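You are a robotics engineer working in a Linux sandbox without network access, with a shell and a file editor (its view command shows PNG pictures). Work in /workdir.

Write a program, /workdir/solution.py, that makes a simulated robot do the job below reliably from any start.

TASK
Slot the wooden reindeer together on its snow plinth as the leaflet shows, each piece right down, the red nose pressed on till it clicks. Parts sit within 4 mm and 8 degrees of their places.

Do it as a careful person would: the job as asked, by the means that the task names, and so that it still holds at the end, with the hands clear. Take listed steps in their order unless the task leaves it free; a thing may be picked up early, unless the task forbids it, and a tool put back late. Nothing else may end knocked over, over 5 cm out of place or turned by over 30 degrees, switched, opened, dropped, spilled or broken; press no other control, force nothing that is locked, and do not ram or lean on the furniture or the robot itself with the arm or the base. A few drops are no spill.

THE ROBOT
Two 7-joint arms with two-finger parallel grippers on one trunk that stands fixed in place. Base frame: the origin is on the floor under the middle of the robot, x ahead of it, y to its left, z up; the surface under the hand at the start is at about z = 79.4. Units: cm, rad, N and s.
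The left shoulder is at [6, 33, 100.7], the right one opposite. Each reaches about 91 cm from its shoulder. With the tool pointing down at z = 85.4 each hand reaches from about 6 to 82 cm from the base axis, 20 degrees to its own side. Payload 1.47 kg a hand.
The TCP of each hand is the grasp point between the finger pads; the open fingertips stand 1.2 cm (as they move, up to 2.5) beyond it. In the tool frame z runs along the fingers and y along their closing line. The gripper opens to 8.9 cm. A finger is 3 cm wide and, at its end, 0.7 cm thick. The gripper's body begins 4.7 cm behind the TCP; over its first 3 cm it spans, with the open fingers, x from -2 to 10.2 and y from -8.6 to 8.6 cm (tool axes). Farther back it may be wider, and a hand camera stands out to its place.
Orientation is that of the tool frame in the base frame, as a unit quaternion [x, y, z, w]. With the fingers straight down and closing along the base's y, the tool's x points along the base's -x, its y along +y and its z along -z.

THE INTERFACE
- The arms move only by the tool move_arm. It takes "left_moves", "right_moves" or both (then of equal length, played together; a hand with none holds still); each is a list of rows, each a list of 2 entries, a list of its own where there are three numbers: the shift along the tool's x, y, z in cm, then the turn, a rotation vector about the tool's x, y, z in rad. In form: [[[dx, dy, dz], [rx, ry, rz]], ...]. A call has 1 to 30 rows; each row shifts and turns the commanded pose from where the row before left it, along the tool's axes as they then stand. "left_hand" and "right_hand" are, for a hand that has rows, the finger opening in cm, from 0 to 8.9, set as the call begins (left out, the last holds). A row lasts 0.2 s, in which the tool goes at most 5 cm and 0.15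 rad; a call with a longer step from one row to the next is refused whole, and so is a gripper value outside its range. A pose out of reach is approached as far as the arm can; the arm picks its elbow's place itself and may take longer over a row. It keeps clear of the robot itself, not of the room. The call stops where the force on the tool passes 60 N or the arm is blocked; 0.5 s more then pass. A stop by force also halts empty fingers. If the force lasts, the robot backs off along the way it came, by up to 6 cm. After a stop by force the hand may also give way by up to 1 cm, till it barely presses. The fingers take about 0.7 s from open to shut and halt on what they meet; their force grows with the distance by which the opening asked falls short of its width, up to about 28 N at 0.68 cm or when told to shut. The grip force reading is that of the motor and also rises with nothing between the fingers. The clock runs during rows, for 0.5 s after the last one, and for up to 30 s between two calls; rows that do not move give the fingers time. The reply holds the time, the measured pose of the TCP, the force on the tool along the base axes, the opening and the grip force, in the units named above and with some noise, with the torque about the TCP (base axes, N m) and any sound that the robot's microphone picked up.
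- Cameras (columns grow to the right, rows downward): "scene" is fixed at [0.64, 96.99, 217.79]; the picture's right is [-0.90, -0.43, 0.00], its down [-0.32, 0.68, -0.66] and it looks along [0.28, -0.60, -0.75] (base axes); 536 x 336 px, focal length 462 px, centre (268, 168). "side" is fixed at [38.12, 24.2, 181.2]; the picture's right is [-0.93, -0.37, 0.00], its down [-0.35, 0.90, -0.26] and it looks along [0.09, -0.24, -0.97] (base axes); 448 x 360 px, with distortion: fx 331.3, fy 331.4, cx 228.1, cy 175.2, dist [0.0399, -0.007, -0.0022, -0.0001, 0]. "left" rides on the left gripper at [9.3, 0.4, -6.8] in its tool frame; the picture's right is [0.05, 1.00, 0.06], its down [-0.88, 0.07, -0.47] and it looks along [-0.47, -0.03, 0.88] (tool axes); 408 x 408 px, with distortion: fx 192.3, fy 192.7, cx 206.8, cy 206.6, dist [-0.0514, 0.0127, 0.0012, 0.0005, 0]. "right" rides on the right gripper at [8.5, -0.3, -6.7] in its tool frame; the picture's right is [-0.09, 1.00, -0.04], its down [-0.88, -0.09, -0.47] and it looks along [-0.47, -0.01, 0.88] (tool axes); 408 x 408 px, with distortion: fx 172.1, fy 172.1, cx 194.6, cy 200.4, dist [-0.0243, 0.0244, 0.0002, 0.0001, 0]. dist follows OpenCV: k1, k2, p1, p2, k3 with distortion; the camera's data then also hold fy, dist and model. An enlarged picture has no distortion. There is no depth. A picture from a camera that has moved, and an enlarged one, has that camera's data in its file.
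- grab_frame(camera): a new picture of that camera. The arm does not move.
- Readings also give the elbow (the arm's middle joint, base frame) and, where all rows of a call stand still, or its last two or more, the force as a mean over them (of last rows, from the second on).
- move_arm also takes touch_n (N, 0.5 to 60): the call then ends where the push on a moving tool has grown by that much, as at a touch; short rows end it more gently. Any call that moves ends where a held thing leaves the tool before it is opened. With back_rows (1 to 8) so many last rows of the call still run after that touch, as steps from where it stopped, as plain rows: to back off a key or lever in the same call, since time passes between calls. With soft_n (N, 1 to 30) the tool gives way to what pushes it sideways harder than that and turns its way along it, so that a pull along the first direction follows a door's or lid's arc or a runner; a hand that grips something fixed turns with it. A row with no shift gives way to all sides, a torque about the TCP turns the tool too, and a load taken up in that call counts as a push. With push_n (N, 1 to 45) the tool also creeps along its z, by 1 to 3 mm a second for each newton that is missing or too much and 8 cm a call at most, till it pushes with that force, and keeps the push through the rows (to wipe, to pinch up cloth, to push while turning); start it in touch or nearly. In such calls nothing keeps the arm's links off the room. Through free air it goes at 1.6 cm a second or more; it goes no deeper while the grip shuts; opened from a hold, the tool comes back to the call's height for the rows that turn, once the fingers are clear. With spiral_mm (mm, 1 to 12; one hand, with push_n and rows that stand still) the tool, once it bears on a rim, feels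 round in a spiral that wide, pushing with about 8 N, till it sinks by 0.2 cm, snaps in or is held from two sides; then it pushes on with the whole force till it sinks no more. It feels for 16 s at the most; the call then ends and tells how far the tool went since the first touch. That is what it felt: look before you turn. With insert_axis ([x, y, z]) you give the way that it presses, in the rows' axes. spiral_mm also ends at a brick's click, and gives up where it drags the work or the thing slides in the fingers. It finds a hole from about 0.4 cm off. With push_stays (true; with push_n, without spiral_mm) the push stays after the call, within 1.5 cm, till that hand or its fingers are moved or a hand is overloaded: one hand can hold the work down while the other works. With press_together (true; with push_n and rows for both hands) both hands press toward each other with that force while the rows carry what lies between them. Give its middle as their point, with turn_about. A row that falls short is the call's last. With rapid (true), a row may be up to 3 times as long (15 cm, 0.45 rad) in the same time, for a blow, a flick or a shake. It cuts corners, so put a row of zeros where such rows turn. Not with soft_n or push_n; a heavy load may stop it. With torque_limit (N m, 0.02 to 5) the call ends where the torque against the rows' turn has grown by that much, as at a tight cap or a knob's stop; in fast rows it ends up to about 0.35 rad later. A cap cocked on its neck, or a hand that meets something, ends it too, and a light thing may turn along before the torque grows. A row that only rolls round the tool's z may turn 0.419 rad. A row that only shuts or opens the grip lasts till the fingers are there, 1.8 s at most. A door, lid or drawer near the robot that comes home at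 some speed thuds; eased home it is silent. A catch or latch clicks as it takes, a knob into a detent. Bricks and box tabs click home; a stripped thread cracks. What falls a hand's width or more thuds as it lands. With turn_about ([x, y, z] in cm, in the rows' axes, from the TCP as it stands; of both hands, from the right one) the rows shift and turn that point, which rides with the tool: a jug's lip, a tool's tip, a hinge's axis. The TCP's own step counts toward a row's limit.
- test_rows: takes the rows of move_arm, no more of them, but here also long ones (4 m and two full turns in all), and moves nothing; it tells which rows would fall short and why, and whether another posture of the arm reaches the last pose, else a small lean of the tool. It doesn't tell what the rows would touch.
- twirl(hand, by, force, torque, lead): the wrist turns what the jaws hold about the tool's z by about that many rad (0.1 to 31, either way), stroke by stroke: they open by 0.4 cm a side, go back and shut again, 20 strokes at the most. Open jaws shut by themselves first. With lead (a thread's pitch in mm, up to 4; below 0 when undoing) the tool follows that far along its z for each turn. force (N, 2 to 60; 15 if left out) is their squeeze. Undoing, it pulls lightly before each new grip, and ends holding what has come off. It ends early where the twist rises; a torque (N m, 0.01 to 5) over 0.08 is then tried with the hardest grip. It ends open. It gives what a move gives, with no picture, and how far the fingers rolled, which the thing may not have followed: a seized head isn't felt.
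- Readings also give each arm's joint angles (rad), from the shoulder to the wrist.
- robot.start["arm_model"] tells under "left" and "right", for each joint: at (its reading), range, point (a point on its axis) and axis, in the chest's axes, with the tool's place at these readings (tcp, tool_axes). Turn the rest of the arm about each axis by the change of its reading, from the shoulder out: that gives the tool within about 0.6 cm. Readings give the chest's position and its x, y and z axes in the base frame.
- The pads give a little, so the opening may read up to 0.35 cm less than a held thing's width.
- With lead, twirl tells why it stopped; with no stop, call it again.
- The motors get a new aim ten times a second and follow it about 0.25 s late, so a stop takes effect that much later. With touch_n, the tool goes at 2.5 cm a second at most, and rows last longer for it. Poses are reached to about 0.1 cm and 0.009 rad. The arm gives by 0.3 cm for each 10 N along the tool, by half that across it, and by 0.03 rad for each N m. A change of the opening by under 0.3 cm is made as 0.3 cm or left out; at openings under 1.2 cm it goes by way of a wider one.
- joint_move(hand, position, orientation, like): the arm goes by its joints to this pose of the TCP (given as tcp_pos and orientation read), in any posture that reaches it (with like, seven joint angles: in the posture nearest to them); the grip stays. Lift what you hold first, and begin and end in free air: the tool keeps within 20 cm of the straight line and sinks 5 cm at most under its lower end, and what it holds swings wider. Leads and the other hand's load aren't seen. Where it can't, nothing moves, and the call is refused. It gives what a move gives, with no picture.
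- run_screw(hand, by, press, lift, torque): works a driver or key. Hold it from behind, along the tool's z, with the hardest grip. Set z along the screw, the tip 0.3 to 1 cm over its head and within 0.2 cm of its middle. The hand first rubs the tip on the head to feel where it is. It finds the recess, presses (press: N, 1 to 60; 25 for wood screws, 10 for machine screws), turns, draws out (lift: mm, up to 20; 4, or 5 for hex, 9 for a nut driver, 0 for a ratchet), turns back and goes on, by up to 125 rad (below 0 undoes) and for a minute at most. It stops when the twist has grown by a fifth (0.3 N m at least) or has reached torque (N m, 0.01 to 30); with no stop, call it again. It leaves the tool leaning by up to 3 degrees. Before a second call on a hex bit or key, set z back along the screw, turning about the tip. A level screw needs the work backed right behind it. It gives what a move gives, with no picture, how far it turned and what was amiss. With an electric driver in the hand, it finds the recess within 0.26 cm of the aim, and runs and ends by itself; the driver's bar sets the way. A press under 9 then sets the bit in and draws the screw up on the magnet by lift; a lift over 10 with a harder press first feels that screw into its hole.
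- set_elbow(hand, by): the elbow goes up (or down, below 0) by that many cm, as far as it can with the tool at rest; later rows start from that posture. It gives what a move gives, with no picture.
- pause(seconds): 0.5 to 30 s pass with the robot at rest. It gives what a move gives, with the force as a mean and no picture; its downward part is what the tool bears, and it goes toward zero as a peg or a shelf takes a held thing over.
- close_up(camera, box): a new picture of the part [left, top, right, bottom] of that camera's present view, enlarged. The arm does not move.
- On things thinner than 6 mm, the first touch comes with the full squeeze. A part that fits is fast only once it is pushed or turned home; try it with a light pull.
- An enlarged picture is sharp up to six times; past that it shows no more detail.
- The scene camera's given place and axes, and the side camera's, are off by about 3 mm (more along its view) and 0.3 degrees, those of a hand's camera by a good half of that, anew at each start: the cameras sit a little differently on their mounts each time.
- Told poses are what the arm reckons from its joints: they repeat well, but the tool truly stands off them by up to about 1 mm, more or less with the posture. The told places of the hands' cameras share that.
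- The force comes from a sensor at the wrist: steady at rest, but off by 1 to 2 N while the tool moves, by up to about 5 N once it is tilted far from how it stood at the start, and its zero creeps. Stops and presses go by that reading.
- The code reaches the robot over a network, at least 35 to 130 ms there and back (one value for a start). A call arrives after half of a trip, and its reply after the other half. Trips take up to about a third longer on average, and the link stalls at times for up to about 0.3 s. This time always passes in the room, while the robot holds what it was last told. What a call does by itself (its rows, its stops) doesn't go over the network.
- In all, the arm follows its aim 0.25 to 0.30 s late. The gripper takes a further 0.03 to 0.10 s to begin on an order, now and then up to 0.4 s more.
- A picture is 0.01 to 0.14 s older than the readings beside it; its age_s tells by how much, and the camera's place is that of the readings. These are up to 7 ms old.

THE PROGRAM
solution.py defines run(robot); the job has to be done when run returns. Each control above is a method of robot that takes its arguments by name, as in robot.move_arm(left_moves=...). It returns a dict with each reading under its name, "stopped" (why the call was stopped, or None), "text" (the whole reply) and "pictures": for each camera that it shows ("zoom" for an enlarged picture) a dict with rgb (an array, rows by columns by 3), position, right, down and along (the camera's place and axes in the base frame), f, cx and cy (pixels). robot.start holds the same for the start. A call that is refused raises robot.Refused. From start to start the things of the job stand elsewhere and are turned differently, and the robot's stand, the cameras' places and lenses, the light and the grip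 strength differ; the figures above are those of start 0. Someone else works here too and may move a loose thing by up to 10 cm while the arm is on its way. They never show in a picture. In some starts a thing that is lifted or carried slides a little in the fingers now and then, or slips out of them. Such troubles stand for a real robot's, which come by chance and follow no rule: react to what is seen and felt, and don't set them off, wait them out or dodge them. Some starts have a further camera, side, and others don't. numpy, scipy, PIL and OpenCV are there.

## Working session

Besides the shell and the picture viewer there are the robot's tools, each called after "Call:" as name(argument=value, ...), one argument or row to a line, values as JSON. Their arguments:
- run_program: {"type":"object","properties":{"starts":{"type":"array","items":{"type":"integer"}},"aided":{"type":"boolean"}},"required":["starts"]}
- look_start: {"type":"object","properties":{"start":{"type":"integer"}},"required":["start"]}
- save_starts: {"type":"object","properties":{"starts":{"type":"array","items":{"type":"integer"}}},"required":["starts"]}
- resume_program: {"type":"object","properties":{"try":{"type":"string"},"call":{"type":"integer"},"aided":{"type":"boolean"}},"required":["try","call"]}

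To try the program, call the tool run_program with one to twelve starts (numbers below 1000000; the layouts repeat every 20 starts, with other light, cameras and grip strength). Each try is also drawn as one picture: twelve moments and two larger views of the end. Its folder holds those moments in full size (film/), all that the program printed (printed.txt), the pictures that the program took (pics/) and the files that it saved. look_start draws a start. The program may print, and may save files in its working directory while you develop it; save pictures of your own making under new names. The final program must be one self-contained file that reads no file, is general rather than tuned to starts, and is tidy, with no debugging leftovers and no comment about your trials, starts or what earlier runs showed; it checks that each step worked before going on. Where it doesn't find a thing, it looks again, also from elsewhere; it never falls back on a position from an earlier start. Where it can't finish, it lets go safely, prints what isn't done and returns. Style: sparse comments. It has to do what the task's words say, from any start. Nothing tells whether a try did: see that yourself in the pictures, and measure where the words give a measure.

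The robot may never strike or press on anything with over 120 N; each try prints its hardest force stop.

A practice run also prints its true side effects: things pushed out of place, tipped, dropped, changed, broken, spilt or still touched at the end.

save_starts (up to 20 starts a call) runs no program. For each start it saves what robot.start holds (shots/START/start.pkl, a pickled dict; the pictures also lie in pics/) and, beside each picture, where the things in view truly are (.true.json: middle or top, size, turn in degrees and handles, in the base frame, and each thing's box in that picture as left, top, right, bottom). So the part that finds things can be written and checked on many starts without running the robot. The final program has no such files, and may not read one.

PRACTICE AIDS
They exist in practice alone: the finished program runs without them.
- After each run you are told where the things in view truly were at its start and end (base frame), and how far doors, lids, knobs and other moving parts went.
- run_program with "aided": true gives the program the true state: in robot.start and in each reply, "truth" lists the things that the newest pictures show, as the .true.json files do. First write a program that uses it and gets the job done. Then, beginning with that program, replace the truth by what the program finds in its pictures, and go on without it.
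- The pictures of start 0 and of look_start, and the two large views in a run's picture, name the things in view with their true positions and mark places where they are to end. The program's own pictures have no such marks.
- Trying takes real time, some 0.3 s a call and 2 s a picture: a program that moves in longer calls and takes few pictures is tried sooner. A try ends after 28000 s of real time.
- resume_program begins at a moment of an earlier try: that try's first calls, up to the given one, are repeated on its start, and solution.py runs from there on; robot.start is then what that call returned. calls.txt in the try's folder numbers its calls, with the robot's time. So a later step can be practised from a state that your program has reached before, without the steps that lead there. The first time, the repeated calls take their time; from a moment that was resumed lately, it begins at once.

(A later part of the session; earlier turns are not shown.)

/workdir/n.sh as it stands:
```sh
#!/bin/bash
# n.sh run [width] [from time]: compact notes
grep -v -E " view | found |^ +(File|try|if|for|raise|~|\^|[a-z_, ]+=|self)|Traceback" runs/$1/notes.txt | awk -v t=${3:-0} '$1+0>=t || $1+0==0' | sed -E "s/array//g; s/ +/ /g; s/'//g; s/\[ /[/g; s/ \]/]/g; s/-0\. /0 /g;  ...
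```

Call:
run_program(
  starts=[0,1,14,34,20,120,121,122,123,124,125,126],
  aided=true,
)

```text
start 0: the program ran to its end; ended at 872 s after 590 calls; force stops 0; side effects: none; picture: runs/036_start0/film.png
truly, at the start (base frame, cm): pair of legs middle [70.1, 26.9, 86.0], turned 29.0 degrees; pair of legs middle [68.8, 15.9, 86.0], turned 82.0 degrees; reindeer rib middle [58.4, 29.7, 83.1], turned -115.0 degrees; reindeer rib middle [58.9, 17.3, 83.1], turned 82.0 degrees; red saddle middle [49.9, 24.9, 83.4], turned 82.0 degrees; white tail middle [44.3, -18.8, 83.0], turned 92.0 degrees; pair of ears middle [40.6, -33.3, 82.0], turned 82.0 degrees; pair of antlers middle [51.4, -28.4, 85.0], turned 81.0 degrees; reindeer body middle [62.2, -30.3, 86.0], turned -98.0 degrees; red nose middle [43.0, -12.9, 81.1], turned -136.0 degrees; reindeer board middle [55.4, -3.5, 80.5], turned -98.0 degrees; snow plinth middle [60.3, -3.1, 81.1], turned -98.0 degrees
truly, at the end (base frame, cm): pair of legs middle [61.1, 2.3, 86.6], turned -8.0 degrees; pair of legs middle [59.6, -8.6, 86.6], turned -8.0 degrees; reindeer rib middle [60.7, -0.5, 91.7], turned 173.0 degrees; reindeer rib middle [60.0, -5.9, 91.7], turned 173.0 degrees; red saddle middle [60.3, -3.2, 92.0], turned 173.0 degrees; white tail middle [61.3, 4.3, 93.7], turned 173.0 degrees; pair of ears middle [59.4, -10.6, 99.3], turned -7.0 degrees; pair of antlers middle [59.0, -13.0, 102.1], turned -8.0 degrees; reindeer body middle [59.9, -6.2, 94.2], turned -97.0 degrees; red nose middle [58.5, -17.3, 99.6], turned -164.0 degrees; brass candle cup middle [61.3, -52.3, 81.8], turned -105.0 degrees
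The reindeer is built.

start 1: the program ran to its end; ended at 872 s after 582 calls; force stops 0; side effects: none; picture: runs/036_start1/film.png
truly, at the start (base frame, cm): pair of legs middle [68.8, 27.5, 78.1], turned 6.0 degrees; pair of legs middle [65.3, 14.4, 78.1], turned 20.0 degrees; reindeer rib middle [57.5, 29.1, 75.3], turned 68.0 degrees; reindeer rib middle [56.3, 16.7, 75.3], turned 76.0 degrees; red saddle middle [48.8, 24.6, 75.6], turned 76.0 degrees; white tail middle [37.8, -14.8, 75.2], turned 76.0 degrees; pair of ears middle [36.3, -27.3, 74.3], turned 82.0 degrees; pair of antlers middle [46.8, -24.3, 77.1], turned 77.0 degrees; reindeer body middle [54.7, -27.4, 78.1], turned -104.0 degrees; red nose middle [41.3, -4.1, 73.5], turned -19.0 degrees; reindeer leaflet middle [82.1, -14.4, 84.7], turned -121.0 degrees; snow plinth middle [55.6, -2.2, 73.5], turned -104.0 degrees; reindeer board middle [51.1, -2.1, 72.9], turned -104.0 degrees; brass candle cup middle [55.6, -53.4, 74.2], turned -157.0 degrees; beeswax candle middle [66.6, -59.5, 77.1], turned -157.0 degrees; brass candle cup middle [59.3, -61.8, 74.2], turned -91.0 degrees
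truly, at the end (base frame, cm): pair of legs middle [56.8, 4.8, 78.7], turned -17.0 degrees; pair of legs middle [53.8, -4.9, 78.7], turned -17.0 degrees; reindeer rib middle [56.0, 2.4, 83.5], turned 163.0 degrees; reindeer rib middle [54.5, -2.4, 83.5], turned 163.0 degrees; red saddle middle [55.3, -0.1, 83.8], turned 163.0 degrees; white tail middle [57.4, 6.7, 85.4], turned 163.0 degrees; pair of ears middle [53.3, -6.6, 90.7], turned 163.0 degrees; pair of antlers middle [52.6, -8.8, 93.3], turned 163.0 degrees; reindeer body middle [54.4, -2.8, 85.9], turned -107.0 degrees; red nose middle [51.4, -12.6, 91.0], turned 148.0 degrees; brass candle cup middle [55.6, -53.4, 74.2], turned -157.0 degrees; brass candle cup middle [59.3, -61.8, 74.2], turned -91.0 degrees; beeswax candle middle [66.6, -59.5, 77.1], turned -157.0 degrees; brass candle cup middle [48.9, -70.4, 74.2], turned -131.0 degrees
The reindeer is built.

start 14: the program ran to its end; ended at 717 s after 490 calls; force stops 0; side effects: none; picture: runs/036_start14/film.png
truly, at the start (base frame, cm): pair of legs middle [72.4, 28.9, 87.2], turned 15.0 degrees; pair of legs middle [70.5, 17.1, 87.2], turned -171.0 degrees; reindeer rib middle [62.7, 31.5, 84.2], turned 83.0 degrees; reindeer rib middle [61.3, 19.4, 84.2], turned 83.0 degrees; red saddle middle [52.4, 26.6, 84.5], turned 83.0 degrees; white tail middle [46.4, -15.9, 84.1], turned 83.0 degrees; pair of ears middle [47.7, -29.6, 83.1], turned 77.0 degrees; pair of antlers middle [55.1, -25.1, 86.1], turned 83.0 degrees; reindeer body middle [65.7, -26.7, 87.1], turned -97.0 degrees; red nose middle [41.4, -10.9, 81.4], turned 165.0 degrees; reindeer board middle [58.5, -0.9, 81.6], turned -97.0 degrees; snow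 plinth middle [63.2, -0.4, 82.3], turned -97.0 degrees
truly, at the end (base frame, cm): pair of legs middle [63.1, -1.3, 87.8], turned -13.0 degrees; pair of legs middle [60.8, -11.7, 87.8], turned 167.0 degrees; reindeer rib middle [62.5, -3.9, 92.9], turned 167.0 degrees; reindeer rib middle [61.4, -9.1, 92.9], turned 167.0 degrees; red saddle middle [62.0, -6.5, 93.1], turned -13.0 degrees; white tail middle [63.6, 0.7, 94.8], turned -13.0 degrees; pair of ears middle [60.4, -13.6, 100.4], turned -13.0 degrees; pair of antlers middle [59.8, -15.9, 103.2], turned -13.0 degrees; reindeer body middle [61.3, -9.4, 95.4], turned -103.0 degrees; red nose middle [58.9, -20.0, 100.7], turned -94.0 degrees
The reindeer is built.

start 34: the program ran to its end; ended at 1069 s after 714 calls; force stops 0; side effects: none; picture: runs/036_start34/film.png
truly, at the start (base frame, cm): pair of legs middle [72.4, 28.9, 87.2], turned 15.0 degrees; pair of legs middle [70.5, 17.1, 87.2], turned -171.0 degrees; reindeer rib middle [62.7, 31.5, 84.2], turned 83.0 degrees; reindeer rib middle [61.3, 19.4, 84.2], turned 83.0 degrees; red saddle middle [52.4, 26.6, 84.5], turned 83.0 degrees; white tail middle [46.4, -15.9, 84.1], turned 83.0 degrees; pair of ears middle [47.7, -29.6, 83.1], turned 77.0 degrees; pair of antlers middle [55.1, -25.1, 86.1], turned 83.0 degrees; reindeer body middle [65.7, -26.7, 87.1], turned -97.0 degrees; red nose middle [38.7, -11.0, 81.4], turned -86.0 degrees; reindeer board middle [58.5, -0.9, 81.6], turned -97.0 degrees; snow plinth middle [63.2, -0.4, 82.3], turned -97.0 degrees
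truly, at the end (base frame, cm): pair of legs middle [60.0, -4.7, 87.8], turned -3.0 degrees; pair of legs middle [59.3, -15.3, 88.9], turned 176.0 degrees; reindeer rib middle [59.8, -6.9, 93.1], turned 177.0 degrees; reindeer rib middle [59.5, -12.1, 93.7], turned 177.0 degrees; red saddle middle [59.7, -9.5, 93.7], turned -3.0 degrees; white tail middle [60.1, -2.0, 94.6], turned -3.0 degrees; pair of ears middle [51.0, 5.2, 83.1], turned -5.0 degrees; pair of antlers middle [55.1, -25.2, 86.1], turned 83.0 degrees; reindeer body middle [59.5, -12.2, 96.2], turned -93.0 degrees; red nose middle [59.0, -22.4, 102.7], turned 81.0 degrees; snow plinth middle [59.7, -10.3, 82.3], turned -93.0 degrees
Not done: ears, antlers (the front legs does not sit right).

start 20: the program ran to its end; ended at 962 s after 707 calls; force stops 0; side effects: none; picture: runs/036_start20/film.png
truly, at the start (base frame, cm): pair of legs middle [70.1, 26.9, 86.0], turned 29.0 degrees; pair of legs middle [68.8, 15.8, 86.0], turned 82.0 degrees; reindeer rib middle [58.4, 29.6, 83.1], turned -115.0 degrees; reindeer rib middle [58.9, 17.2, 83.1], turned 82.0 degrees; red saddle middle [49.9, 24.9, 83.4], turned 82.0 degrees; white tail middle [44.3, -18.9, 83.0], turned 92.0 degrees; pair of ears middle [40.6, -33.3, 82.0], turned 82.0 degrees; pair of antlers middle [51.4, -28.4, 85.0], turned 81.0 degrees; reindeer body middle [62.2, -30.3, 86.0], turned -98.0 degrees; red nose middle [43.0, -13.0, 81.1], turned -136.0 degrees; reindeer board middle [55.4, -3.5, 80.5], turned -98.0 degrees; snow plinth middle [60.2, -3.1, 81.1], turned -98.0 degrees
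truly, at the end (base frame, cm): pair of legs middle [61.0, 2.3, 86.6], turned -8.0 degrees; pair of legs middle [59.4, -8.5, 86.6], turned -8.0 degrees; reindeer rib middle [60.6, -0.4, 91.7], turned 172.0 degrees; reindeer rib middle [59.8, -5.8, 91.7], turned 172.0 degrees; red saddle middle [60.2, -3.2, 92.0], turned -8.0 degrees; white tail middle [61.3, 4.4, 93.7], turned 173.0 degrees; pair of ears middle [59.1, -10.5, 99.3], turned 172.0 degrees; pair of antlers middle [58.8, -12.9, 102.1], turned -8.0 degrees; reindeer body middle [59.7, -6.2, 94.2], turned -98.0 degrees; red nose middle [58.2, -17.2, 99.6], turned -150.0 degrees; brass candle cup middle [61.3, -52.3, 81.8], turned -105.0 degrees
The reindeer is built.

start 120: the program did not end by itself; ended at 413 s after 189 calls; force stops 0; side effects: deer legs on the floor; picture: runs/036_start120/film.png
truly, at the start (base frame, cm): pair of legs middle [70.1, 26.9, 86.0], turned 29.0 degrees; pair of legs middle [68.8, 15.9, 86.0], turned 82.0 degrees; reindeer rib middle [58.4, 29.7, 83.1], turned -115.0 degrees; reindeer rib middle [58.9, 17.3, 83.1], turned 82.0 degrees; red saddle middle [49.9, 24.9, 83.4], turned 82.0 degrees; white tail middle [44.3, -18.8, 83.0], turned 92.0 degrees; pair of ears middle [40.6, -33.3, 82.0], turned 82.0 degrees; pair of antlers middle [51.4, -28.4, 85.0], turned 81.0 degrees; reindeer body middle [62.2, -30.3, 86.0], turned -98.0 degrees; red nose middle [43.0, -12.9, 81.1], turned -136.0 degrees; reindeer board middle [55.4, -3.5, 80.5], turned -98.0 degrees; snow plinth middle [60.3, -3.1, 81.1], turned -98.0 degrees
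truly, at the end (base frame, cm): pair of legs middle [52.4, 17.9, 0.6], turned 126.0 degrees; pair of legs middle [59.4, -8.6, 86.6], turned -9.0 degrees; reindeer rib middle [58.4, 29.7, 83.1], turned -115.0 degrees; reindeer rib middle [58.9, 17.3, 83.1], turned 82.0 degrees; red saddle middle [49.9, 24.9, 83.4], turned 82.0 degrees; white tail middle [44.3, -18.8, 83.0], turned 92.0 degrees; pair of ears middle [40.6, -33.3, 82.0], turned 82.0 degrees; pair of antlers middle [51.4, -28.4, 85.0], turned 81.0 degrees; reindeer body middle [62.2, -30.3, 86.0], turned -98.0 degrees; red nose middle [43.0, -12.9, 81.1], turned -136.0 degrees; brass candle cup middle [61.3, -52.3, 81.8], turned -105.0 degrees

start 121: the program ran to its end; ended at 622 s after 403 calls; force stops 0; side effects: none; picture: runs/036_start121/film.png
truly, at the start (base frame, cm): pair of legs middle [68.8, 27.4, 78.1], turned 6.0 degrees; pair of legs middle [65.3, 14.4, 78.1], turned 20.0 degrees; reindeer rib middle [57.5, 29.1, 75.3], turned 68.0 degrees; reindeer rib middle [56.3, 16.7, 75.3], turned 76.0 degrees; red saddle middle [48.8, 24.6, 75.6], turned 76.0 degrees; white tail middle [37.8, -14.8, 75.2], turned 76.0 degrees; pair of ears middle [36.3, -27.3, 74.3], turned 82.0 degrees; pair of antlers middle [46.8, -24.3, 77.1], turned 77.0 degrees; reindeer body middle [54.7, -27.5, 78.1], turned -104.0 degrees; red nose middle [41.3, -4.1, 73.5], turned -19.0 degrees; snow plinth middle [55.6, -2.2, 73.5], turned -104.0 degrees; reindeer board middle [51.1, -2.1, 72.9], turned -104.0 degrees; reindeer leaflet middle [82.1, -14.4, 84.7], turned -121.0 degrees
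truly, at the end (base frame, cm): pair of legs middle [56.8, 2.6, 78.7], turned -14.0 degrees; pair of legs middle [54.4, -7.3, 78.7], turned -14.0 degrees; reindeer rib middle [56.2, 0.1, 83.5], turned -14.0 degrees; reindeer rib middle [55.0, -4.8, 83.5], turned 166.0 degrees; red saddle middle [55.6, -2.4, 83.8], turned 166.0 degrees; white tail middle [57.3, 4.4, 85.4], turned -14.0 degrees; pair of ears middle [54.0, -9.1, 90.7], turned 166.0 degrees; pair of antlers middle [53.4, -11.2, 93.3], turned 166.0 degrees; reindeer body middle [54.9, -5.1, 85.9], turned -104.0 degrees; red nose middle [52.5, -15.1, 91.0], turned -19.0 degrees; brass candle cup middle [55.6, -53.5, 74.2], turned -157.0 degrees; brass candle cup middle [59.3, -61.8, 74.2], turned -91.0 degrees; beeswax candle middle [66.5, -59.6, 77.1], turned -157.0 degrees; brass candle cup middle [48.9, -70.4, 74.2], turned -131.0 degrees
The reindeer is built.

start 122: the program ran to its end; ended at 560 s after 390 calls; force stops 0; side effects: none; picture: runs/036_start122/film.png
truly, at the start (base frame, cm): pair of legs middle [72.4, 18.8, 74.2], turned 69.0 degrees; pair of legs middle [68.0, 9.9, 74.2], turned 154.0 degrees; reindeer rib middle [62.4, 22.6, 71.5], turned 75.0 degrees; reindeer rib middle [59.7, 12.1, 71.5], turned 75.0 degrees; red saddle middle [54.1, 19.0, 71.8], turned 80.0 degrees; white tail middle [42.2, -17.1, 71.4], turned 75.0 degrees; pair of ears middle [36.3, -29.3, 70.5], turned 75.0 degrees; pair of antlers middle [50.4, -26.0, 73.2], turned 77.0 degrees; reindeer body middle [57.8, -29.0, 74.2], turned -105.0 degrees; red nose middle [40.9, -7.3, 69.7], turned -27.0 degrees; snow plinth middle [58.8, -5.5, 69.7], turned -105.0 degrees; reindeer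 board middle [54.6, -5.3, 69.1], turned -105.0 degrees; reindeer leaflet middle [82.5, -3.1, 80.5], turned -104.0 degrees; brass candle cup middle [57.5, -53.4, 70.3], turned -126.0 degrees; brass candle cup middle [64.3, -55.7, 70.3], turned -95.0 degrees; beeswax candle middle [69.7, -58.7, 72.9], turned -56.0 degrees
truly, at the end (base frame, cm): pair of legs middle [60.1, -1.0, 74.8], turned -15.0 degrees; pair of legs middle [57.6, -10.1, 74.8], turned 165.0 degrees; reindeer rib middle [59.5, -3.3, 79.4], turned -15.0 degrees; reindeer rib middle [58.3, -7.8, 79.4], turned -15.0 degrees; red saddle middle [58.9, -5.6, 79.7], turned 166.0 degrees; white tail middle [60.5, 0.8, 81.3], turned 165.0 degrees; pair of ears middle [57.2, -11.8, 86.4], turned 165.0 degrees; pair of antlers middle [56.7, -13.8, 89.0], turned 165.0 degrees; reindeer body middle [58.2, -8.1, 81.8], turned -105.0 degrees; red nose middle [55.7, -17.4, 86.7], turned -27.0 degrees; brass candle cup middle [57.5, -53.4, 70.3], turned -126.0 degrees; brass candle cup middle [53.4, -62.9, 70.3], turned -75.0 degrees; brass candle cup middle [64.3, -55.7, 70.3], turned -95.0 degrees
The reindeer is built.

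start 123: the program ran to its end; ended at 790 s after 519 calls; force stops 0; side effects: none; picture: runs/036_start123/film.png
truly, at the start (base frame, cm): pair of legs middle [64.3, 23.5, 78.8], turned 93.0 degrees; pair of legs middle [64.6, 15.8, 78.8], turned 157.0 degrees; reindeer rib middle [55.6, 26.7, 76.1], turned 95.0 degrees; reindeer rib middle [54.2, 17.4, 76.1], turned 89.0 degrees; red saddle middle [47.9, 21.8, 76.4], turned 83.0 degrees; white tail middle [42.0, -17.5, 76.0], turned 83.0 degrees; pair of ears middle [41.9, -29.8, 75.1], turned 77.0 degrees; pair of antlers middle [49.9, -26.1, 77.9], turned 83.0 degrees; reindeer body middle [59.7, -27.7, 78.8], turned -97.0 degrees; red nose middle [36.8, -12.6, 73.5], turned 140.0 degrees; reindeer board middle [53.2, -3.7, 73.7], turned -97.0 degrees; snow plinth middle [57.6, -3.3, 74.3], turned -97.0 degrees; reindeer leaflet middle [83.2, -9.9, 85.3], turned -103.0 degrees
truly, at the end (base frame, cm): pair of legs middle [58.4, 1.6, 79.4], turned 172.0 degrees; pair of legs middle [57.1, -8.1, 79.4], turned 172.0 degrees; reindeer rib middle [58.1, -0.8, 84.1], turned 173.0 degrees; reindeer rib middle [57.4, -5.7, 84.1], turned 173.0 degrees; red saddle middle [57.7, -3.3, 84.4], turned 173.0 degrees; white tail middle [58.6, 3.5, 85.9], turned 173.0 degrees; pair of ears middle [56.9, -9.9, 91.1], turned -8.0 degrees; pair of antlers middle [56.6, -12.1, 93.7], turned 173.0 degrees; reindeer body middle [57.4, -6.0, 86.5], turned -97.0 degrees; red nose middle [56.1, -15.9, 91.4], turned -21.0 degrees; brass candle cup middle [61.1, -59.2, 75.1], turned -83.0 degrees
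The reindeer is built.

start 124: the program ran to its end; ended at 582 s after 406 calls; force stops 0; side effects: none; picture: runs/036_start124/film.png
truly, at the start (base frame, cm): pair of legs middle [56.8, 28.6, 83.3], turned 136.0 degrees; pair of legs middle [55.8, 18.9, 83.3], turned 129.0 degrees; reindeer rib middle [45.7, 30.4, 80.5], turned 97.0 degrees; reindeer rib middle [44.9, 20.2, 80.5], turned 68.0 degrees; red saddle middle [38.4, 26.0, 80.8], turned 85.0 degrees; white tail middle [34.2, -13.3, 80.4], turned 85.0 degrees; pair of ears middle [33.1, -26.4, 79.4], turned 85.0 degrees; pair of antlers middle [42.5, -21.6, 82.3], turned 85.0 degrees; reindeer body middle [50.1, -23.6, 83.3], turned -93.0 degrees; red nose middle [37.7, -13.4, 78.6], turned -32.0 degrees; snow plinth middle [49.1, 1.5, 78.6], turned -95.0 degrees; reindeer board middle [44.8, 0.9, 78.0], turned -95.0 degrees
truly, at the end (base frame, cm): pair of legs middle [49.5, 6.4, 83.9], turned 175.0 degrees; pair of legs middle [48.7, -3.4, 83.9], turned 175.0 degrees; reindeer rib middle [49.3, 3.9, 88.8], turned 175.0 degrees; reindeer rib middle [48.9, -1.0, 88.8], turned -5.0 degrees; red saddle middle [49.1, 1.5, 89.1], turned 175.0 degrees; white tail middle [49.6, 8.2, 90.7], turned -5.0 degrees; pair of ears middle [48.5, -5.2, 96.1], turned -5.0 degrees; pair of antlers middle [48.4, -7.3, 98.8], turned -5.0 degrees; reindeer body middle [48.9, -1.3, 91.2], turned -95.0 degrees; red nose middle [48.1, -11.2, 96.4], turned 44.0 degrees; brass candle cup middle [57.5, -47.7, 79.4], turned -61.0 degrees; brass candle cup middle [57.1, -54.6, 79.4], turned -51.0 degrees; brass candle cup middle [66.2, -50.6, 79.4], turned -55.0 degrees; brass candle cup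 middle [61.3, -59.5, 79.4], turned -77.0 degrees; beeswax candle middle [66.6, -56.9, 82.0], turned -83.0 degrees
The reindeer is built.

start 125: the program ran to its end; ended at 931 s after 591 calls; force stops 1, the hardest at 61 N; side effects: none; picture: runs/036_start125/film.png
truly, at the start (base frame, cm): pair of legs middle [54.5, 25.0, 88.5], turned -98.0 degrees; pair of legs middle [52.8, 12.6, 88.5], turned 132.0 degrees; reindeer rib middle [43.8, 26.8, 85.5], turned 81.0 degrees; reindeer rib middle [41.7, 15.9, 85.5], turned 81.0 degrees; red saddle middle [35.6, 22.0, 85.8], turned 81.0 degrees; white tail middle [28.7, -17.8, 85.4], turned 81.0 degrees; pair of ears middle [26.7, -31.1, 84.4], turned 81.0 degrees; pair of antlers middle [38.6, -25.3, 87.4], turned 98.0 degrees; reindeer body middle [46.5, -28.6, 88.4], turned -99.0 degrees; red nose middle [25.3, -12.8, 83.5], turned -179.0 degrees; snow plinth middle [44.9, -3.7, 83.5], turned -99.0 degrees; reindeer board middle [40.4, -4.0, 82.8], turned -99.0 degrees; reindeer leaflet middle [69.4, -4.4, 95.3], turned -90.0 degrees
truly, at the end (base frame, cm): pair of legs middle [46.1, 7.5, 89.1], turned -40.0 degrees; pair of legs middle [39.7, -0.2, 89.1], turned 140.0 degrees; reindeer rib middle [44.5, 5.6, 94.3], turned 141.0 degrees; reindeer rib middle [41.3, 1.7, 94.3], turned -39.0 degrees; red saddle middle [42.9, 3.7, 94.6], turned 140.0 degrees; white tail middle [47.3, 9.0, 96.2], turned 140.0 degrees; pair of ears middle [26.7, -31.1, 84.4], turned 81.0 degrees; pair of antlers middle [39.4, -30.3, 86.3], turned 99.0 degrees; reindeer body middle [41.1, 1.5, 96.8], turned -129.0 degrees; red nose middle [34.6, -6.4, 102.3], turned -1.0 degrees; brass candle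 cup middle [50.4, -60.4, 84.2], turned -140.0 degrees; brass candle cup middle [56.7, -59.8, 84.2], turned -128.0 degrees; snow plinth middle [42.9, 3.7, 83.5], turned -130.0 degrees; reindeer board middle [40.4, -4.0, 82.8], turned -99.0 degrees; beeswax candle middle [64.1, -58.5, 86.9], turned -99.0 degrees
Not done: ears, antlers (the left hand did not get to where it was needed).

start 126: the program ran to its end; ended at 634 s after 446 calls; force stops 0; side effects: none; picture: runs/036_start126/film.png
truly, at the start (base frame, cm): pair of legs middle [71.6, 18.0, 71.6], turned -17.0 degrees; pair of legs middle [66.9, 10.4, 71.6], turned 175.0 degrees; reindeer rib middle [65.3, 23.7, 68.8], turned 55.0 degrees; reindeer rib middle [59.0, 14.8, 68.8], turned 55.0 degrees; red saddle middle [55.1, 24.2, 69.1], turned 55.0 degrees; white tail middle [30.3, -7.0, 68.7], turned 62.0 degrees; pair of ears middle [26.7, -17.1, 67.7], turned 66.0 degrees; pair of antlers middle [35.2, -17.6, 70.6], turned 55.0 degrees; reindeer body middle [44.4, -24.0, 71.5], turned -124.0 degrees; red nose middle [31.2, -1.4, 66.9], turned 3.0 degrees; reindeer leaflet middle [65.4, -20.4, 77.6], turned -124.0 degrees; snow plinth middle [52.0, -1.5, 66.9], turned -125.0 degrees; reindeer board middle [48.1, 0.1, 66.3], turned -125.0 degrees
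truly, at the end (base frame, cm): pair of legs middle [54.7, 2.4, 72.1], turned -35.0 degrees; pair of legs middle [49.3, -5.4, 72.1], turned 145.0 degrees; reindeer rib middle [53.4, 0.4, 76.9], turned 145.0 degrees; reindeer rib middle [50.6, -3.5, 76.9], turned -35.0 degrees; red saddle middle [52.0, -1.5, 77.2], turned -35.0 degrees; white tail middle [55.7, 3.9, 78.8], turned 145.0 degrees; pair of ears middle [48.3, -6.8, 84.0], turned 145.0 degrees; pair of antlers middle [47.1, -8.6, 86.7], turned -35.0 degrees; reindeer body middle [50.5, -3.7, 79.3], turned -125.0 degrees; red nose middle [45.0, -11.6, 84.3], turned 3.0 degrees; beeswax candle middle [44.0, -50.5, 70.2], turned -172.0 degrees; brass candle cup middle [37.1, -49.7, 67.7], turned -179.0 degrees; brass candle cup middle [38.2, -56.2, 67.7], turned -128.0 degrees; beeswax candle middle [44.4, -60.2, 70.2], turned -95.0 degrees; beeswax candle middle [49.6, -59.1, 70.2], turned -141.0 degrees; brass candle cup middle [22.9, -57.4, 67.7], turned -105.0 degrees
The reindeer is built.
```

```bash
cd /workdir && cat > ev.sh <<'EOF'
#!/bin/bash
# ev.sh run: notable events only
for d in runs/$1; do r=${d#runs/}; echo "== $r"; ./n.sh $r ${2:-150} ${3:-0} | grep -E "LOST|TROUBLE|FOUND [^n]|refind|thud|passing|take |blocked|force on|passed|put down|failed|NO VIEW|short|refused|roll |Error|piece .* #[0-9]+ \.[0-5]" | grep -v " test "; done
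EOF
chmod +x ev.sh; ./ev.sh '036_start1' ; ./ev.sh 036_start14; ./ev.sh 036_start125; ./ev.sh 036_start120; tail -3 runs/036_start120/printed.txt; tail -2 runs/036_start120/notes.txt | cut -c1-200; ls runs/036_start120
```

```text
== 036_start1
 190.1 piece body #21 .55 [-.05 .18 -2.2 0 1.03 .] 27 [184 .47 403 .59] true [.05 -.03 -.11] 2
 203.5 refind .97 [-1.88 -.88 0 . 0 -2.62] #22
 218.2 refind .96 [.18 .5 0 . 0 .06] #25
 218.2 piece body #27 .52 [0 0 . 0 0 .] 0 [190 .53 329 .52] true [.06 -.04 -.16] 2
 232.1 refind .96 [.26 .2 0 . 0 1.96] #28
 232.1 TROUBLE the body and its place were not both seen
 232.1 put down body [. . 1.] [0  -.02 -1.]
 266.1 FOUND body .88 [-3.78 -12.15 5.46] y [-.14 .99 -.] z [.01 0 1.] true [-.05 .02 -.09] 0
 351.4 LOST nose slipped out of the fingers [5.42 -13.26 3.83]
 351.4 TROUBLE the nose slipped out of the fingers
 392.6 roll None None
 409.9 put down nose [-. -. 1.] [. . -1.]
 440.3 roll left [45.98 12.27 73.45]
 468.7 roll left [48.37 12.83 73.45]
== 036_start14
 137.4 travel failed right [-1.28 .87 1.91 2.28 -1.25 .5 -2.33] [-.85 .83 1.79 2.25 1.47 -.63 1.37]
 214.6 roll None None
 229.4 put down nose [-. . 1.] [. -. -1.]
 267.8 roll left [50.43 6.86 82.43]
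 297.5 NO VIEW left
 618.2 refind .98 [6.49 -.68 0 . 0 -5.64] #77
== 036_start125
 217.8 LOST nose slipped out of the fingers [12.77 -4.77 22.81]
 217.8 TROUBLE the nose slipped out of the fingers
 227.8 ! right move_arm [. -.3 .2] heard: thud
 255.1 roll None None
 275.5 put down nose [-. . 1.] [.62 -.48 -.62]
 308.6 roll left [34.77 .74 83.46]
 331.9 NO VIEW left
 507.9 refind .98 [-6.74 -3.45 0 . 0 -31.33] #67
 507.9 piece rib #69 .0 [. 0 0 0 0 -.] true [.05 -.04 -.12] 1
 611.4 NO VIEW right
 643.8 ! left move_arm [-1. .3 -1.6] stops so far: 1 the hardest at 61 N | row 9 right hand: the force on the tool passed its limit at 61 N the readin
 651.3 travel short left 10.72 .06 [.77 .77 .9 1.03 -.59 1.51 -.21] [.84 .79 .66 1.2 -.47 1.3 -.24]
 652.1 travel short left 10.72 .06 [.77 .77 .9 1.03 -.59 1.51 -.21] [.84 .79 .66 1.2 -.47 1.3 -.24]
 652.1 TROUBLE the left hand did not get to where it was needed
 664.8 NO VIEW right
 694.4 ! left move_arm [-.5 .7 .8] left hand out of reach approached as far as the arm can: row 3 row 3: the arm would meet the other arm; short by 1.
 694.4 TROUBLE the left hand did not get to where it was needed
 704.4 NO VIEW right
 733.2 ! left move_arm [-.6 -.4 -1.5] left hand out of reach approached as far as the arm can: row 3 row 3: the arm would meet the other arm; short by
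 733.2 TROUBLE the left hand did not get to where it was needed
 743.4 NO VIEW right
 771.1 ! left move_arm [-.9 .9 -1.1] left hand out of reach approached as far as the arm can: row 3 row 3: the arm would meet the other arm; short by 
 771.1 TROUBLE the left hand did not get to where it was needed
 781.0 NO VIEW right
 808.4 ! left move_arm [-1.6 -.2 -1.6] left hand out of reach approached as far as the arm can: row 3 row 3: the arm would meet the other arm; short b
 808.4 TROUBLE the left hand did not get to where it was needed
 818.5 NO VIEW right
 846.3 ! left move_arm [-.4 0 -2.] left hand out of reach approached as far as the arm can: row 3 row 3: the arm would meet the other arm; short by 1.
 846.3 TROUBLE the left hand did not get to where it was needed
 856.3 NO VIEW right
 884.3 ! left move_arm [-1.2 -.7 -3.] left hand out of reach approached as far as the arm can: row 3 row 3: the arm would meet the other arm; short by
 884.3 TROUBLE the left hand did not get to where it was needed
 894.3 NO VIEW right
 922.2 ! left move_arm [-.5 .5 -.1] left hand out of reach approached as far as the arm can: row 3 row 3: the arm would meet the other arm; short by 1
 922.2 TROUBLE the left hand did not get to where it was needed
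== 036_start120
 155.5 LOST legs slipped out of the fingers [-12.17 1.5 13.32]
 155.5 TROUBLE the legs slipped out of the fingers
 156.5 ! left move_arm [. -.3 -.7] heard: thud
 160.0 ! left joint_move [.4 -.3 .] heard: thud
 412.6 confirm ears #90 0.0 [] [ 0.  0. -0. -0.  0. -0.]
 412.6 confirm tail #91 0.0 [] [0. 0. 0. 0. 0. 0.]
calls.txt
film
film.png
notes.txt
pics
printed.txt
solution.py
```

```bash
cd /workdir && ls && wc -l src/*.py && cat mk.sh && cat ev.sh n.sh
```

```text
__pycache__
base.py
dev.py
e1.py
e2.py
ed.py
ev.sh
ex.py
lib.py
mk.sh
mm.py
mont.py
n.sh
noses.pkl
pics
raw.py
rect.py
runs
sh.py
shots
solution.py
src
src_bak3
src_bak4
start0
t0.py
t1.py
t10.py
t11.py
t12.py
t13.py
t14.py
t15.py
t16.py
t2.py
t3.py
t4.py
t5.py
t6.py
t7.py
t8.py
t9.py
tab.py
tk.py
util.py
v
x1.py
x2.py
    92 src/a_head.py
   190 src/b_arm.py
    44 src/c_pic.py
    33 src/d_shapes.py
   255 src/e_model.py
    45 src/f_plinth.py
   168 src/g_fit.py
   189 src/h_search.py
   111 src/k_grasp.py
   249 src/m_bench.py
   180 src/n_scout.py
   328 src/o_hand.py
   307 src/p_build.py
  2191 total
#!/bin/bash
# ./mk.sh final -> tidy file; ./mk.sh [extra files] -> with debug lines
cd /workdir
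if [ "$1" = final ]; then cat src/a_head.py src/c_pic.py src/b_arm.py $(ls src/[d-z]_*.py) | grep -v '#D$' > solution.py
else cat src/a_head.py src/c_pic.py src/b_arm.py $(ls src/[d-z]_*.py) dev.py "$@" > solution.py; fi
python3 -m py_compile solution.py
#!/bin/bash
# ev.sh run: notable events only
for d in runs/$1; do r=${d#runs/}; echo "== $r"; ./n.sh $r ${2:-150} ${3:-0} | grep -E "LOST|TROUBLE|FOUND [^n]|refind|thud|passing|take |blocked|force on|passed|put down|failed|NO VIEW|short|refused|roll |Error|piece .* #[0-9]+ \.[0-5]" | grep -v " test "; done
#!/bin/bash
# n.sh run [width] [from time]: compact notes
grep -v -E " view | found |^ +(File|try|if|for|raise|~|\^|[a-z_, ]+=|self)|Traceback" runs/$1/notes.txt | awk -v t=${3:-0} '$1+0>=t || $1+0==0' | sed -E "s/array//g; s/ +/ /g; s/'//g; s/\[ /[/g; s/ \]/]/g; s/-0\. /0 /g; s/ 0\. / 0 /g; s/([ [(-])0\./\1./g; s/stopped in row/row/; s/[(),]//g; s/\[-?\.? ?0? 0 -?\.\] \[-?\.? ?0? 0 -?\.\] //" | cut -c1-${2:-200}
```

```bash
cd /workdir && cat src/a_head.py src/c_pic.py src/b_arm.py
```

```text
"""Slots the wooden reindeer together on its plinth, in the leaflet's order."""
import heapq
import re
from collections import namedtuple
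from contextlib import suppress
from itertools import compress, islice, product

import cv2
import numpy as np
from scipy.ndimage import gaussian_filter1d
from scipy.spatial.distance import cdist
from scipy.spatial.transform import Rotation

UP = np.array([0.0, 0.0, 1.0])
OPEN = 8.9
STILL = [[0.0, 0.0, 0.0], [0.0, 0.0, 0.0]]
CANT = 0.035  # how far the fingers may tilt a part that stands in its holder
STAND_OFF, TAKE_OVER = 14.0, 2.6  # distance and opening of a hand that is about to take a part from the other
TRIES = 8


class Trouble(Exception):
    """A step could not be done."""


class Lost(Trouble):
    """A part is not where it was thought to be."""


# ---------------------------------------------------------------- poses

def unit(v):
    v = np.asarray(v, float)
    return v / np.maximum(np.linalg.norm(v, axis=-1, keepdims=True), 1e-12)


def rot(vector):
    return cv2.Rodrigues(np.asarray(vector, float))[0]


def rotvec(R):
    return Rotation.from_matrix(R[:3, :3]).as_rotvec()


def pose(p=(0, 0, 0), R=None):
    T = np.eye(4)
    T[:3, 3] = p
    if R is not None:
        T[:3, :3] = R
    return T


def inverse(T):
    return np.linalg.inv(T)


def apply(T, points):
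    return np.asarray(points, float) @ T[:3, :3].T + T[:3, 3]


def shifted(T, by):
    return pose(T[:3, 3] + by, T[:3, :3])


def raised(T, height):
    return shifted(T, UP * max(0.0, height - T[2, 3]))


def between(A, B, share):
    return pose(A[:3, 3] + share * (B[:3, 3] - A[:3, 3]), A[:3, :3] @ rot(share * rotvec(inverse(A) @ B)))


def apart(A, B):
    return np.linalg.norm(A[:3, 3] - B[:3, 3]), np.linalg.norm(rotvec(inverse(A) @ B))


def pointing(z, x_hint):
    z = unit(z)
    x = unit(x_hint - z * (x_hint @ z))
    return np.column_stack([x, np.cross(z, x), z])


def heading(angle):
    return np.array([np.cos(angle), np.sin(angle), 0.0])


def spiral(count):
    """Directions spread evenly all round."""
    z, angle = np.linspace(-1, 1, count + 2)[1:-1], np.arange(count) * 2.39996
    return np.c_[np.sqrt(1 - z * z) * np.cos(angle), np.sqrt(1 - z * z) * np.sin(angle), z]


# ---------------------------------------------------------------- pictures

def camera_pose(data):
    return pose(data['position'], pointing(np.array(data['along']), np.array(data['right'])))


class Picture:
    """An undistorted picture and where it was taken from."""

    def __init__(self, data, arm=None):
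        self.f, self.centre = data['f'], np.array([data['cx'], data['cy']]) - 0.5
        self.rgb = np.ascontiguousarray(data['rgb'], np.uint8)
        if data.get('dist') is not None:
            K = np.array([[self.f, 0, self.centre[0]], [0, self.f, self.centre[1]], [0, 0, 1]])
            lens = K.copy()
            lens[1, 1] = data.get('fy', self.f)
            self.rgb = cv2.undistort(self.rgb, lens, np.array(data['dist'], float), None, K)
        self.size = np.array(self.rgb.shape[1::-1])
        self.smooth = cv2.GaussianBlur(self.rgb.astype(np.float32), (0, 0), 0.6)
        self.told, self.offset = camera_pose(data), np.zeros(3)
        self.arm = arm
        self.hands = [(a.T.copy(), a.width) for a in (arm, arm.other)] if arm else []

    @property
    def T(self):
        return shifted(self.told @ self.arm.correction if self.arm else self.told, self.offset)

    def project(self, points):
        T = self.T
        seen = (points - T[:3, 3]) @ T[:3, :3]
        return seen[..., :2] / np.maximum(seen[..., 2:], 0.5) * self.f + self.centre

    def rays(self, pixels):
        pixels = (np.asarray(pixels, float) - self.centre) / self.f
        return np.concatenate([pixels, np.ones_like(pixels[..., :1])], -1) @ self.T[:3, :3].T

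    def on_level(self, pixels, z):
        rays, eye = self.rays(pixels), self.T[:3, 3]
        return eye + rays * (z - eye[2]) / np.minimum(rays[..., 2:], -1e-3)

    def inside(self, pixels, border=0):
        return ((pixels >= border) & (pixels <= self.size - 1 - border)).all(-1)


# ---------------------------------------------------------------- arms

class Chain:
    """Kinematics of one arm, used to choose postures."""

    def __init__(self, start, side):
        model = start['arm_model'][side]
        self.chest = pose(start['chest position'], np.array(start['chest axes']).T)
        self.at, self.range = np.array(model['at']), np.array(model['range'])
        self.points, self.axes = np.array(model['point']), unit(model['axis'])
        axes = np.array(model['tool_axes'])
        self.tool = pose(model['tcp'], pointing(axes[2], axes[0]))
        self.out = 1 if side == 'left' else -1
        self.shoulder = apply(self.chest, self.points[0])

    def forward(self, q):
        T, points, axes = self.chest, [], []
        for point, axis, angle in zip(self.points, self.axes, q - self.at):
            points.append(apply(T, point))
            axes.append(T[:3, :3] @ axis)
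            R = rot(axis * angle)
            T = T @ pose(point - R @ point, R)
        return T @ self.tool, np.array(points), np.array(axes)

    def solve(self, goal, q, swing):
        """Joint angles near q that reach goal with the elbow swung outward by about `swing`."""
        for _ in range(40):
            T, points, axes = self.forward(q)
            error = np.r_[(goal[:3, 3] - T[:3, 3]) / 30, rotvec(goal @ inverse(T)),
                          0.3 * (-self.out * np.sin(swing) - axes[3, 2])]
            if np.abs(error).max() < 5e-4:
                return q
            J = np.zeros((7, 7))
            J[:3], J[3:6] = np.cross(axes, T[:3, 3] - points).T / 30, axes.T
            J[6, :3] = 0.3 * np.cross(axes[:3], axes[3])[:, 2]
            step = J.T @ np.linalg.solve(J @ J.T + 2e-4 * np.eye(7), error)
            q = q + step * min(1.0, 0.4 / np.abs(step).max())
        return None

    def posture(self, goal):
        """The most comfortable posture for goal and its cost, or (None, inf)."""
        wrist = goal[:3, 3] - 25 * goal[:3, 2] - self.shoulder
        inward = -self.out * np.arctan2(wrist[1], wrist[0])
        best = (None, np.inf)
        if np.linalg.norm(wrist) > 72.5:
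            return best
        for bend in ((-0.5, 1.4), (-1.9, 1.0), (1.2, 1.0))[:1 if goal[2, 2] < -0.85 else 3]:
            seed = np.array([inward - 0.9, 0.6, 1.0, 1.8, *bend, 0.0])
            seed[6] = -self.out * rotvec(inverse(self.forward(seed)[0]) @ goal)[2]
            for swing in (0.45, 0.8, 0.1):
                q = self.solve(goal, seed, swing)
                if q is None:
                    continue
                q[::2] = (q[::2] + np.pi) % (2 * np.pi) - np.pi
                margin = np.minimum(q - self.range[:, 0], self.range[:, 1] - q)
                margin[3] = min(2.9 - q[3], q[3] - 0.55)
                cost = 0.3 * abs(swing - 0.45) + 3 * (np.clip(0.5 - margin, 0, None) ** 2).sum() \
                    + max(0.0, 0.5 - abs(q[5]))
                if margin.min() > 0.1 and cost < best[1]:
                    best = (q, cost)
                if best[1] < 0.2:
                    return best
        return best

    def eased(self, T, most, reach=71.0):
        """T, with the fingers leaning outward by up to `most` where the arm would be at full stretch."""
        wrist = T[:3, 3] - 25 * T[:3, 2] - self.shoulder
        lean = np.clip((np.linalg.norm(wrist) - reach) / 25, 0, most)
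        return pose(T[:3, 3], rot(lean * unit(np.cross(T[:3, 2], wrist))) @ T[:3, :3])

    def postures(self, start, goal, count):
        found = (self.posture(between(start, goal, share))[0] for share in np.linspace(0, 1, count + 1)[1:])
        return [q for q in found if q is not None]

    def spheres(self, q):
        """The forearm and the hand as spheres: middles and radii."""
        T, points, _ = self.forward(q)
        wrist = T[:3, 3] - 23 * T[:3, 2]
        middles = np.vstack([np.linspace(points[3], points[4], 7), wrist,
                             apply(T, [[0, 0, -14], [0, 0, -6], [9.5, 0, -8], [0, 0, 0]])])
        return middles, np.r_[np.full(9, 5.5), 7.0, 3.5, 3.5]


class Arm:
    def __init__(self, robot, side):
        self.robot, self.side = robot, side
        self.chain = Chain(robot.start, side)
        self.out = self.chain.out
        self.other, self.busy, self.watching, self.clicks = None, False, False, 0
        self.read(robot.start)
        self.lens = robot.start['pictures'][side]
        self.mount = inverse(self.T) @ camera_pose(self.lens)
        self.correction = np.eye(4)

    def read(self, reply):
        key = self.side + '_'
        self.T = pose(reply[key + 'tcp_pos'], Rotation.from_quat(reply[key + 'orientation']).as_matrix())
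        self.force = np.array(reply[key + 'force'], float)
        self.torque = np.array(reply[key + 'wrist_torque'], float)
        self.width = reply[key + 'gripper_width']
        self.q = np.array(reply[key + 'joint angles'], float)

    def call(self, control, **arguments):
        reply = getattr(self.robot, control)(**arguments)
        self.read(reply)
        self.other.read(reply)
        self.clicks += bool(re.search('heard:.*(snap|click)', reply['text']))
        heard(self, control, arguments, reply)  #D
        return reply

    def rows_to(self, goals, step, turn):
        rows, T = [], self.T
        for goal in goals:
            way, twist = goal[:3, 3] - T[:3, 3], rotvec(inverse(T) @ goal)
            n = max(1, int(np.ceil(max(np.linalg.norm(way) / step, np.linalg.norm(twist) / turn))))
            for i in range(n):
                R = T[:3, :3] @ rot(twist * i / n)
                rows.append([(R.T @ way / n).tolist(), (twist / n).tolist()])
            T = goal
        return rows

    def play(self, rows, opening=None, **options):
        if opening is not None:
            options[self.side + '_hand'] = float(opening)
        for i in range(0, len(rows), 30):
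            reply = self.call('move_arm', **{self.side + '_moves': rows[i:i + 30]}, **options)
            if reply['stopped']:
                break
        return reply

    def move(self, *goals, step=4.0, turn=0.13, rest=0, **options):
        return self.play(self.rows_to(goals, step, turn) + [STILL] * rest, **options)

    def grip(self, opening):
        return self.play([STILL] * 2, opening)

    def push(self, home, force, **options):
        """Presses on with this force and stays over `home`, from which the load bends the arm away."""
        back = (0.8 * (home[:3, 3] - self.T[:3, 3]) + 0.01 * self.force) * [1, 1, 0]
        self.play([[(back @ self.T[:3, :3]).tolist(), STILL[1]]] + [STILL] * 3, push_n=force, **options)

    def halfway(self, start, goal):
        """The pose between two, turned the way round that the wrist can go."""
        middle, q = between(start, goal, 0.5), self.chain.posture(goal)[0]
        if q is not None and abs(q[6] - self.q[6]) > 1.5:
            facing = self.chain.forward((q + self.q) / 2)[0][:3, 0]
            middle[:3, :3] = pointing(start[:3, 2] + goal[:3, 2], facing)
        return middle

    def reaches(self, *goals):
        reply = self.robot.test_rows(**{self.side + '_moves': self.rows_to(goals, 100, 3.2)})
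        if 'short' in reply['text']: note('test', self.side, reply['text'][:330])  #D
        return 'short' not in reply['text']

    def jump(self, goal):
        """Goes to goal by the joints, in a comfortable posture. Tells whether it got there."""
        q = self.chain.posture(goal)[0]
        if q is None:
            return False
        try:
            self.call('joint_move', hand=self.side, position=goal[:3, 3].tolist(), like=q.tolist(),
                      orientation=Rotation.from_matrix(goal[:3, :3]).as_quat().tolist())
        except self.robot.Refused:
            note('refused', sys.exc_info()[1])  #D
            return False
        return apart(self.T, goal)[0] < 1.0

    @property
    def eye(self):
        return self.T @ self.mount @ self.correction

    def look(self, points=None, margin=0.0):
        """A picture from this hand's camera, enlarged to the given points."""
        if points is None:
            data = self.robot.grab_frame(camera=self.side)['pictures'][self.side]
        else:
            seen = apply(inverse(self.eye), points)
            depth = np.maximum(seen[:, 2:], 1.0)
            pixels = seen[:, :2] / depth * self.lens['f'] + [self.lens['cx'], self.lens['cy']]
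            size = np.array(self.lens['rgb'].shape[1::-1])
            low, high = np.clip(pixels.min(0), 0, size), np.clip(pixels.max(0), 0, size)
            half = (high - low).max() / 2 + margin * self.lens['f'] / depth.mean()
            half = np.clip(half, size.min() / 12, size.min() / 2 - 2)
            middle = np.clip((low + high) / 2, half, size - half)
            box = [int(round(v)) for v in (*(middle - half), *(middle + half))]
            data = self.robot.close_up(camera=self.side, box=box)['pictures']['zoom']
        return keep(Picture(data, self))  #D
        return Picture(data, self)
```

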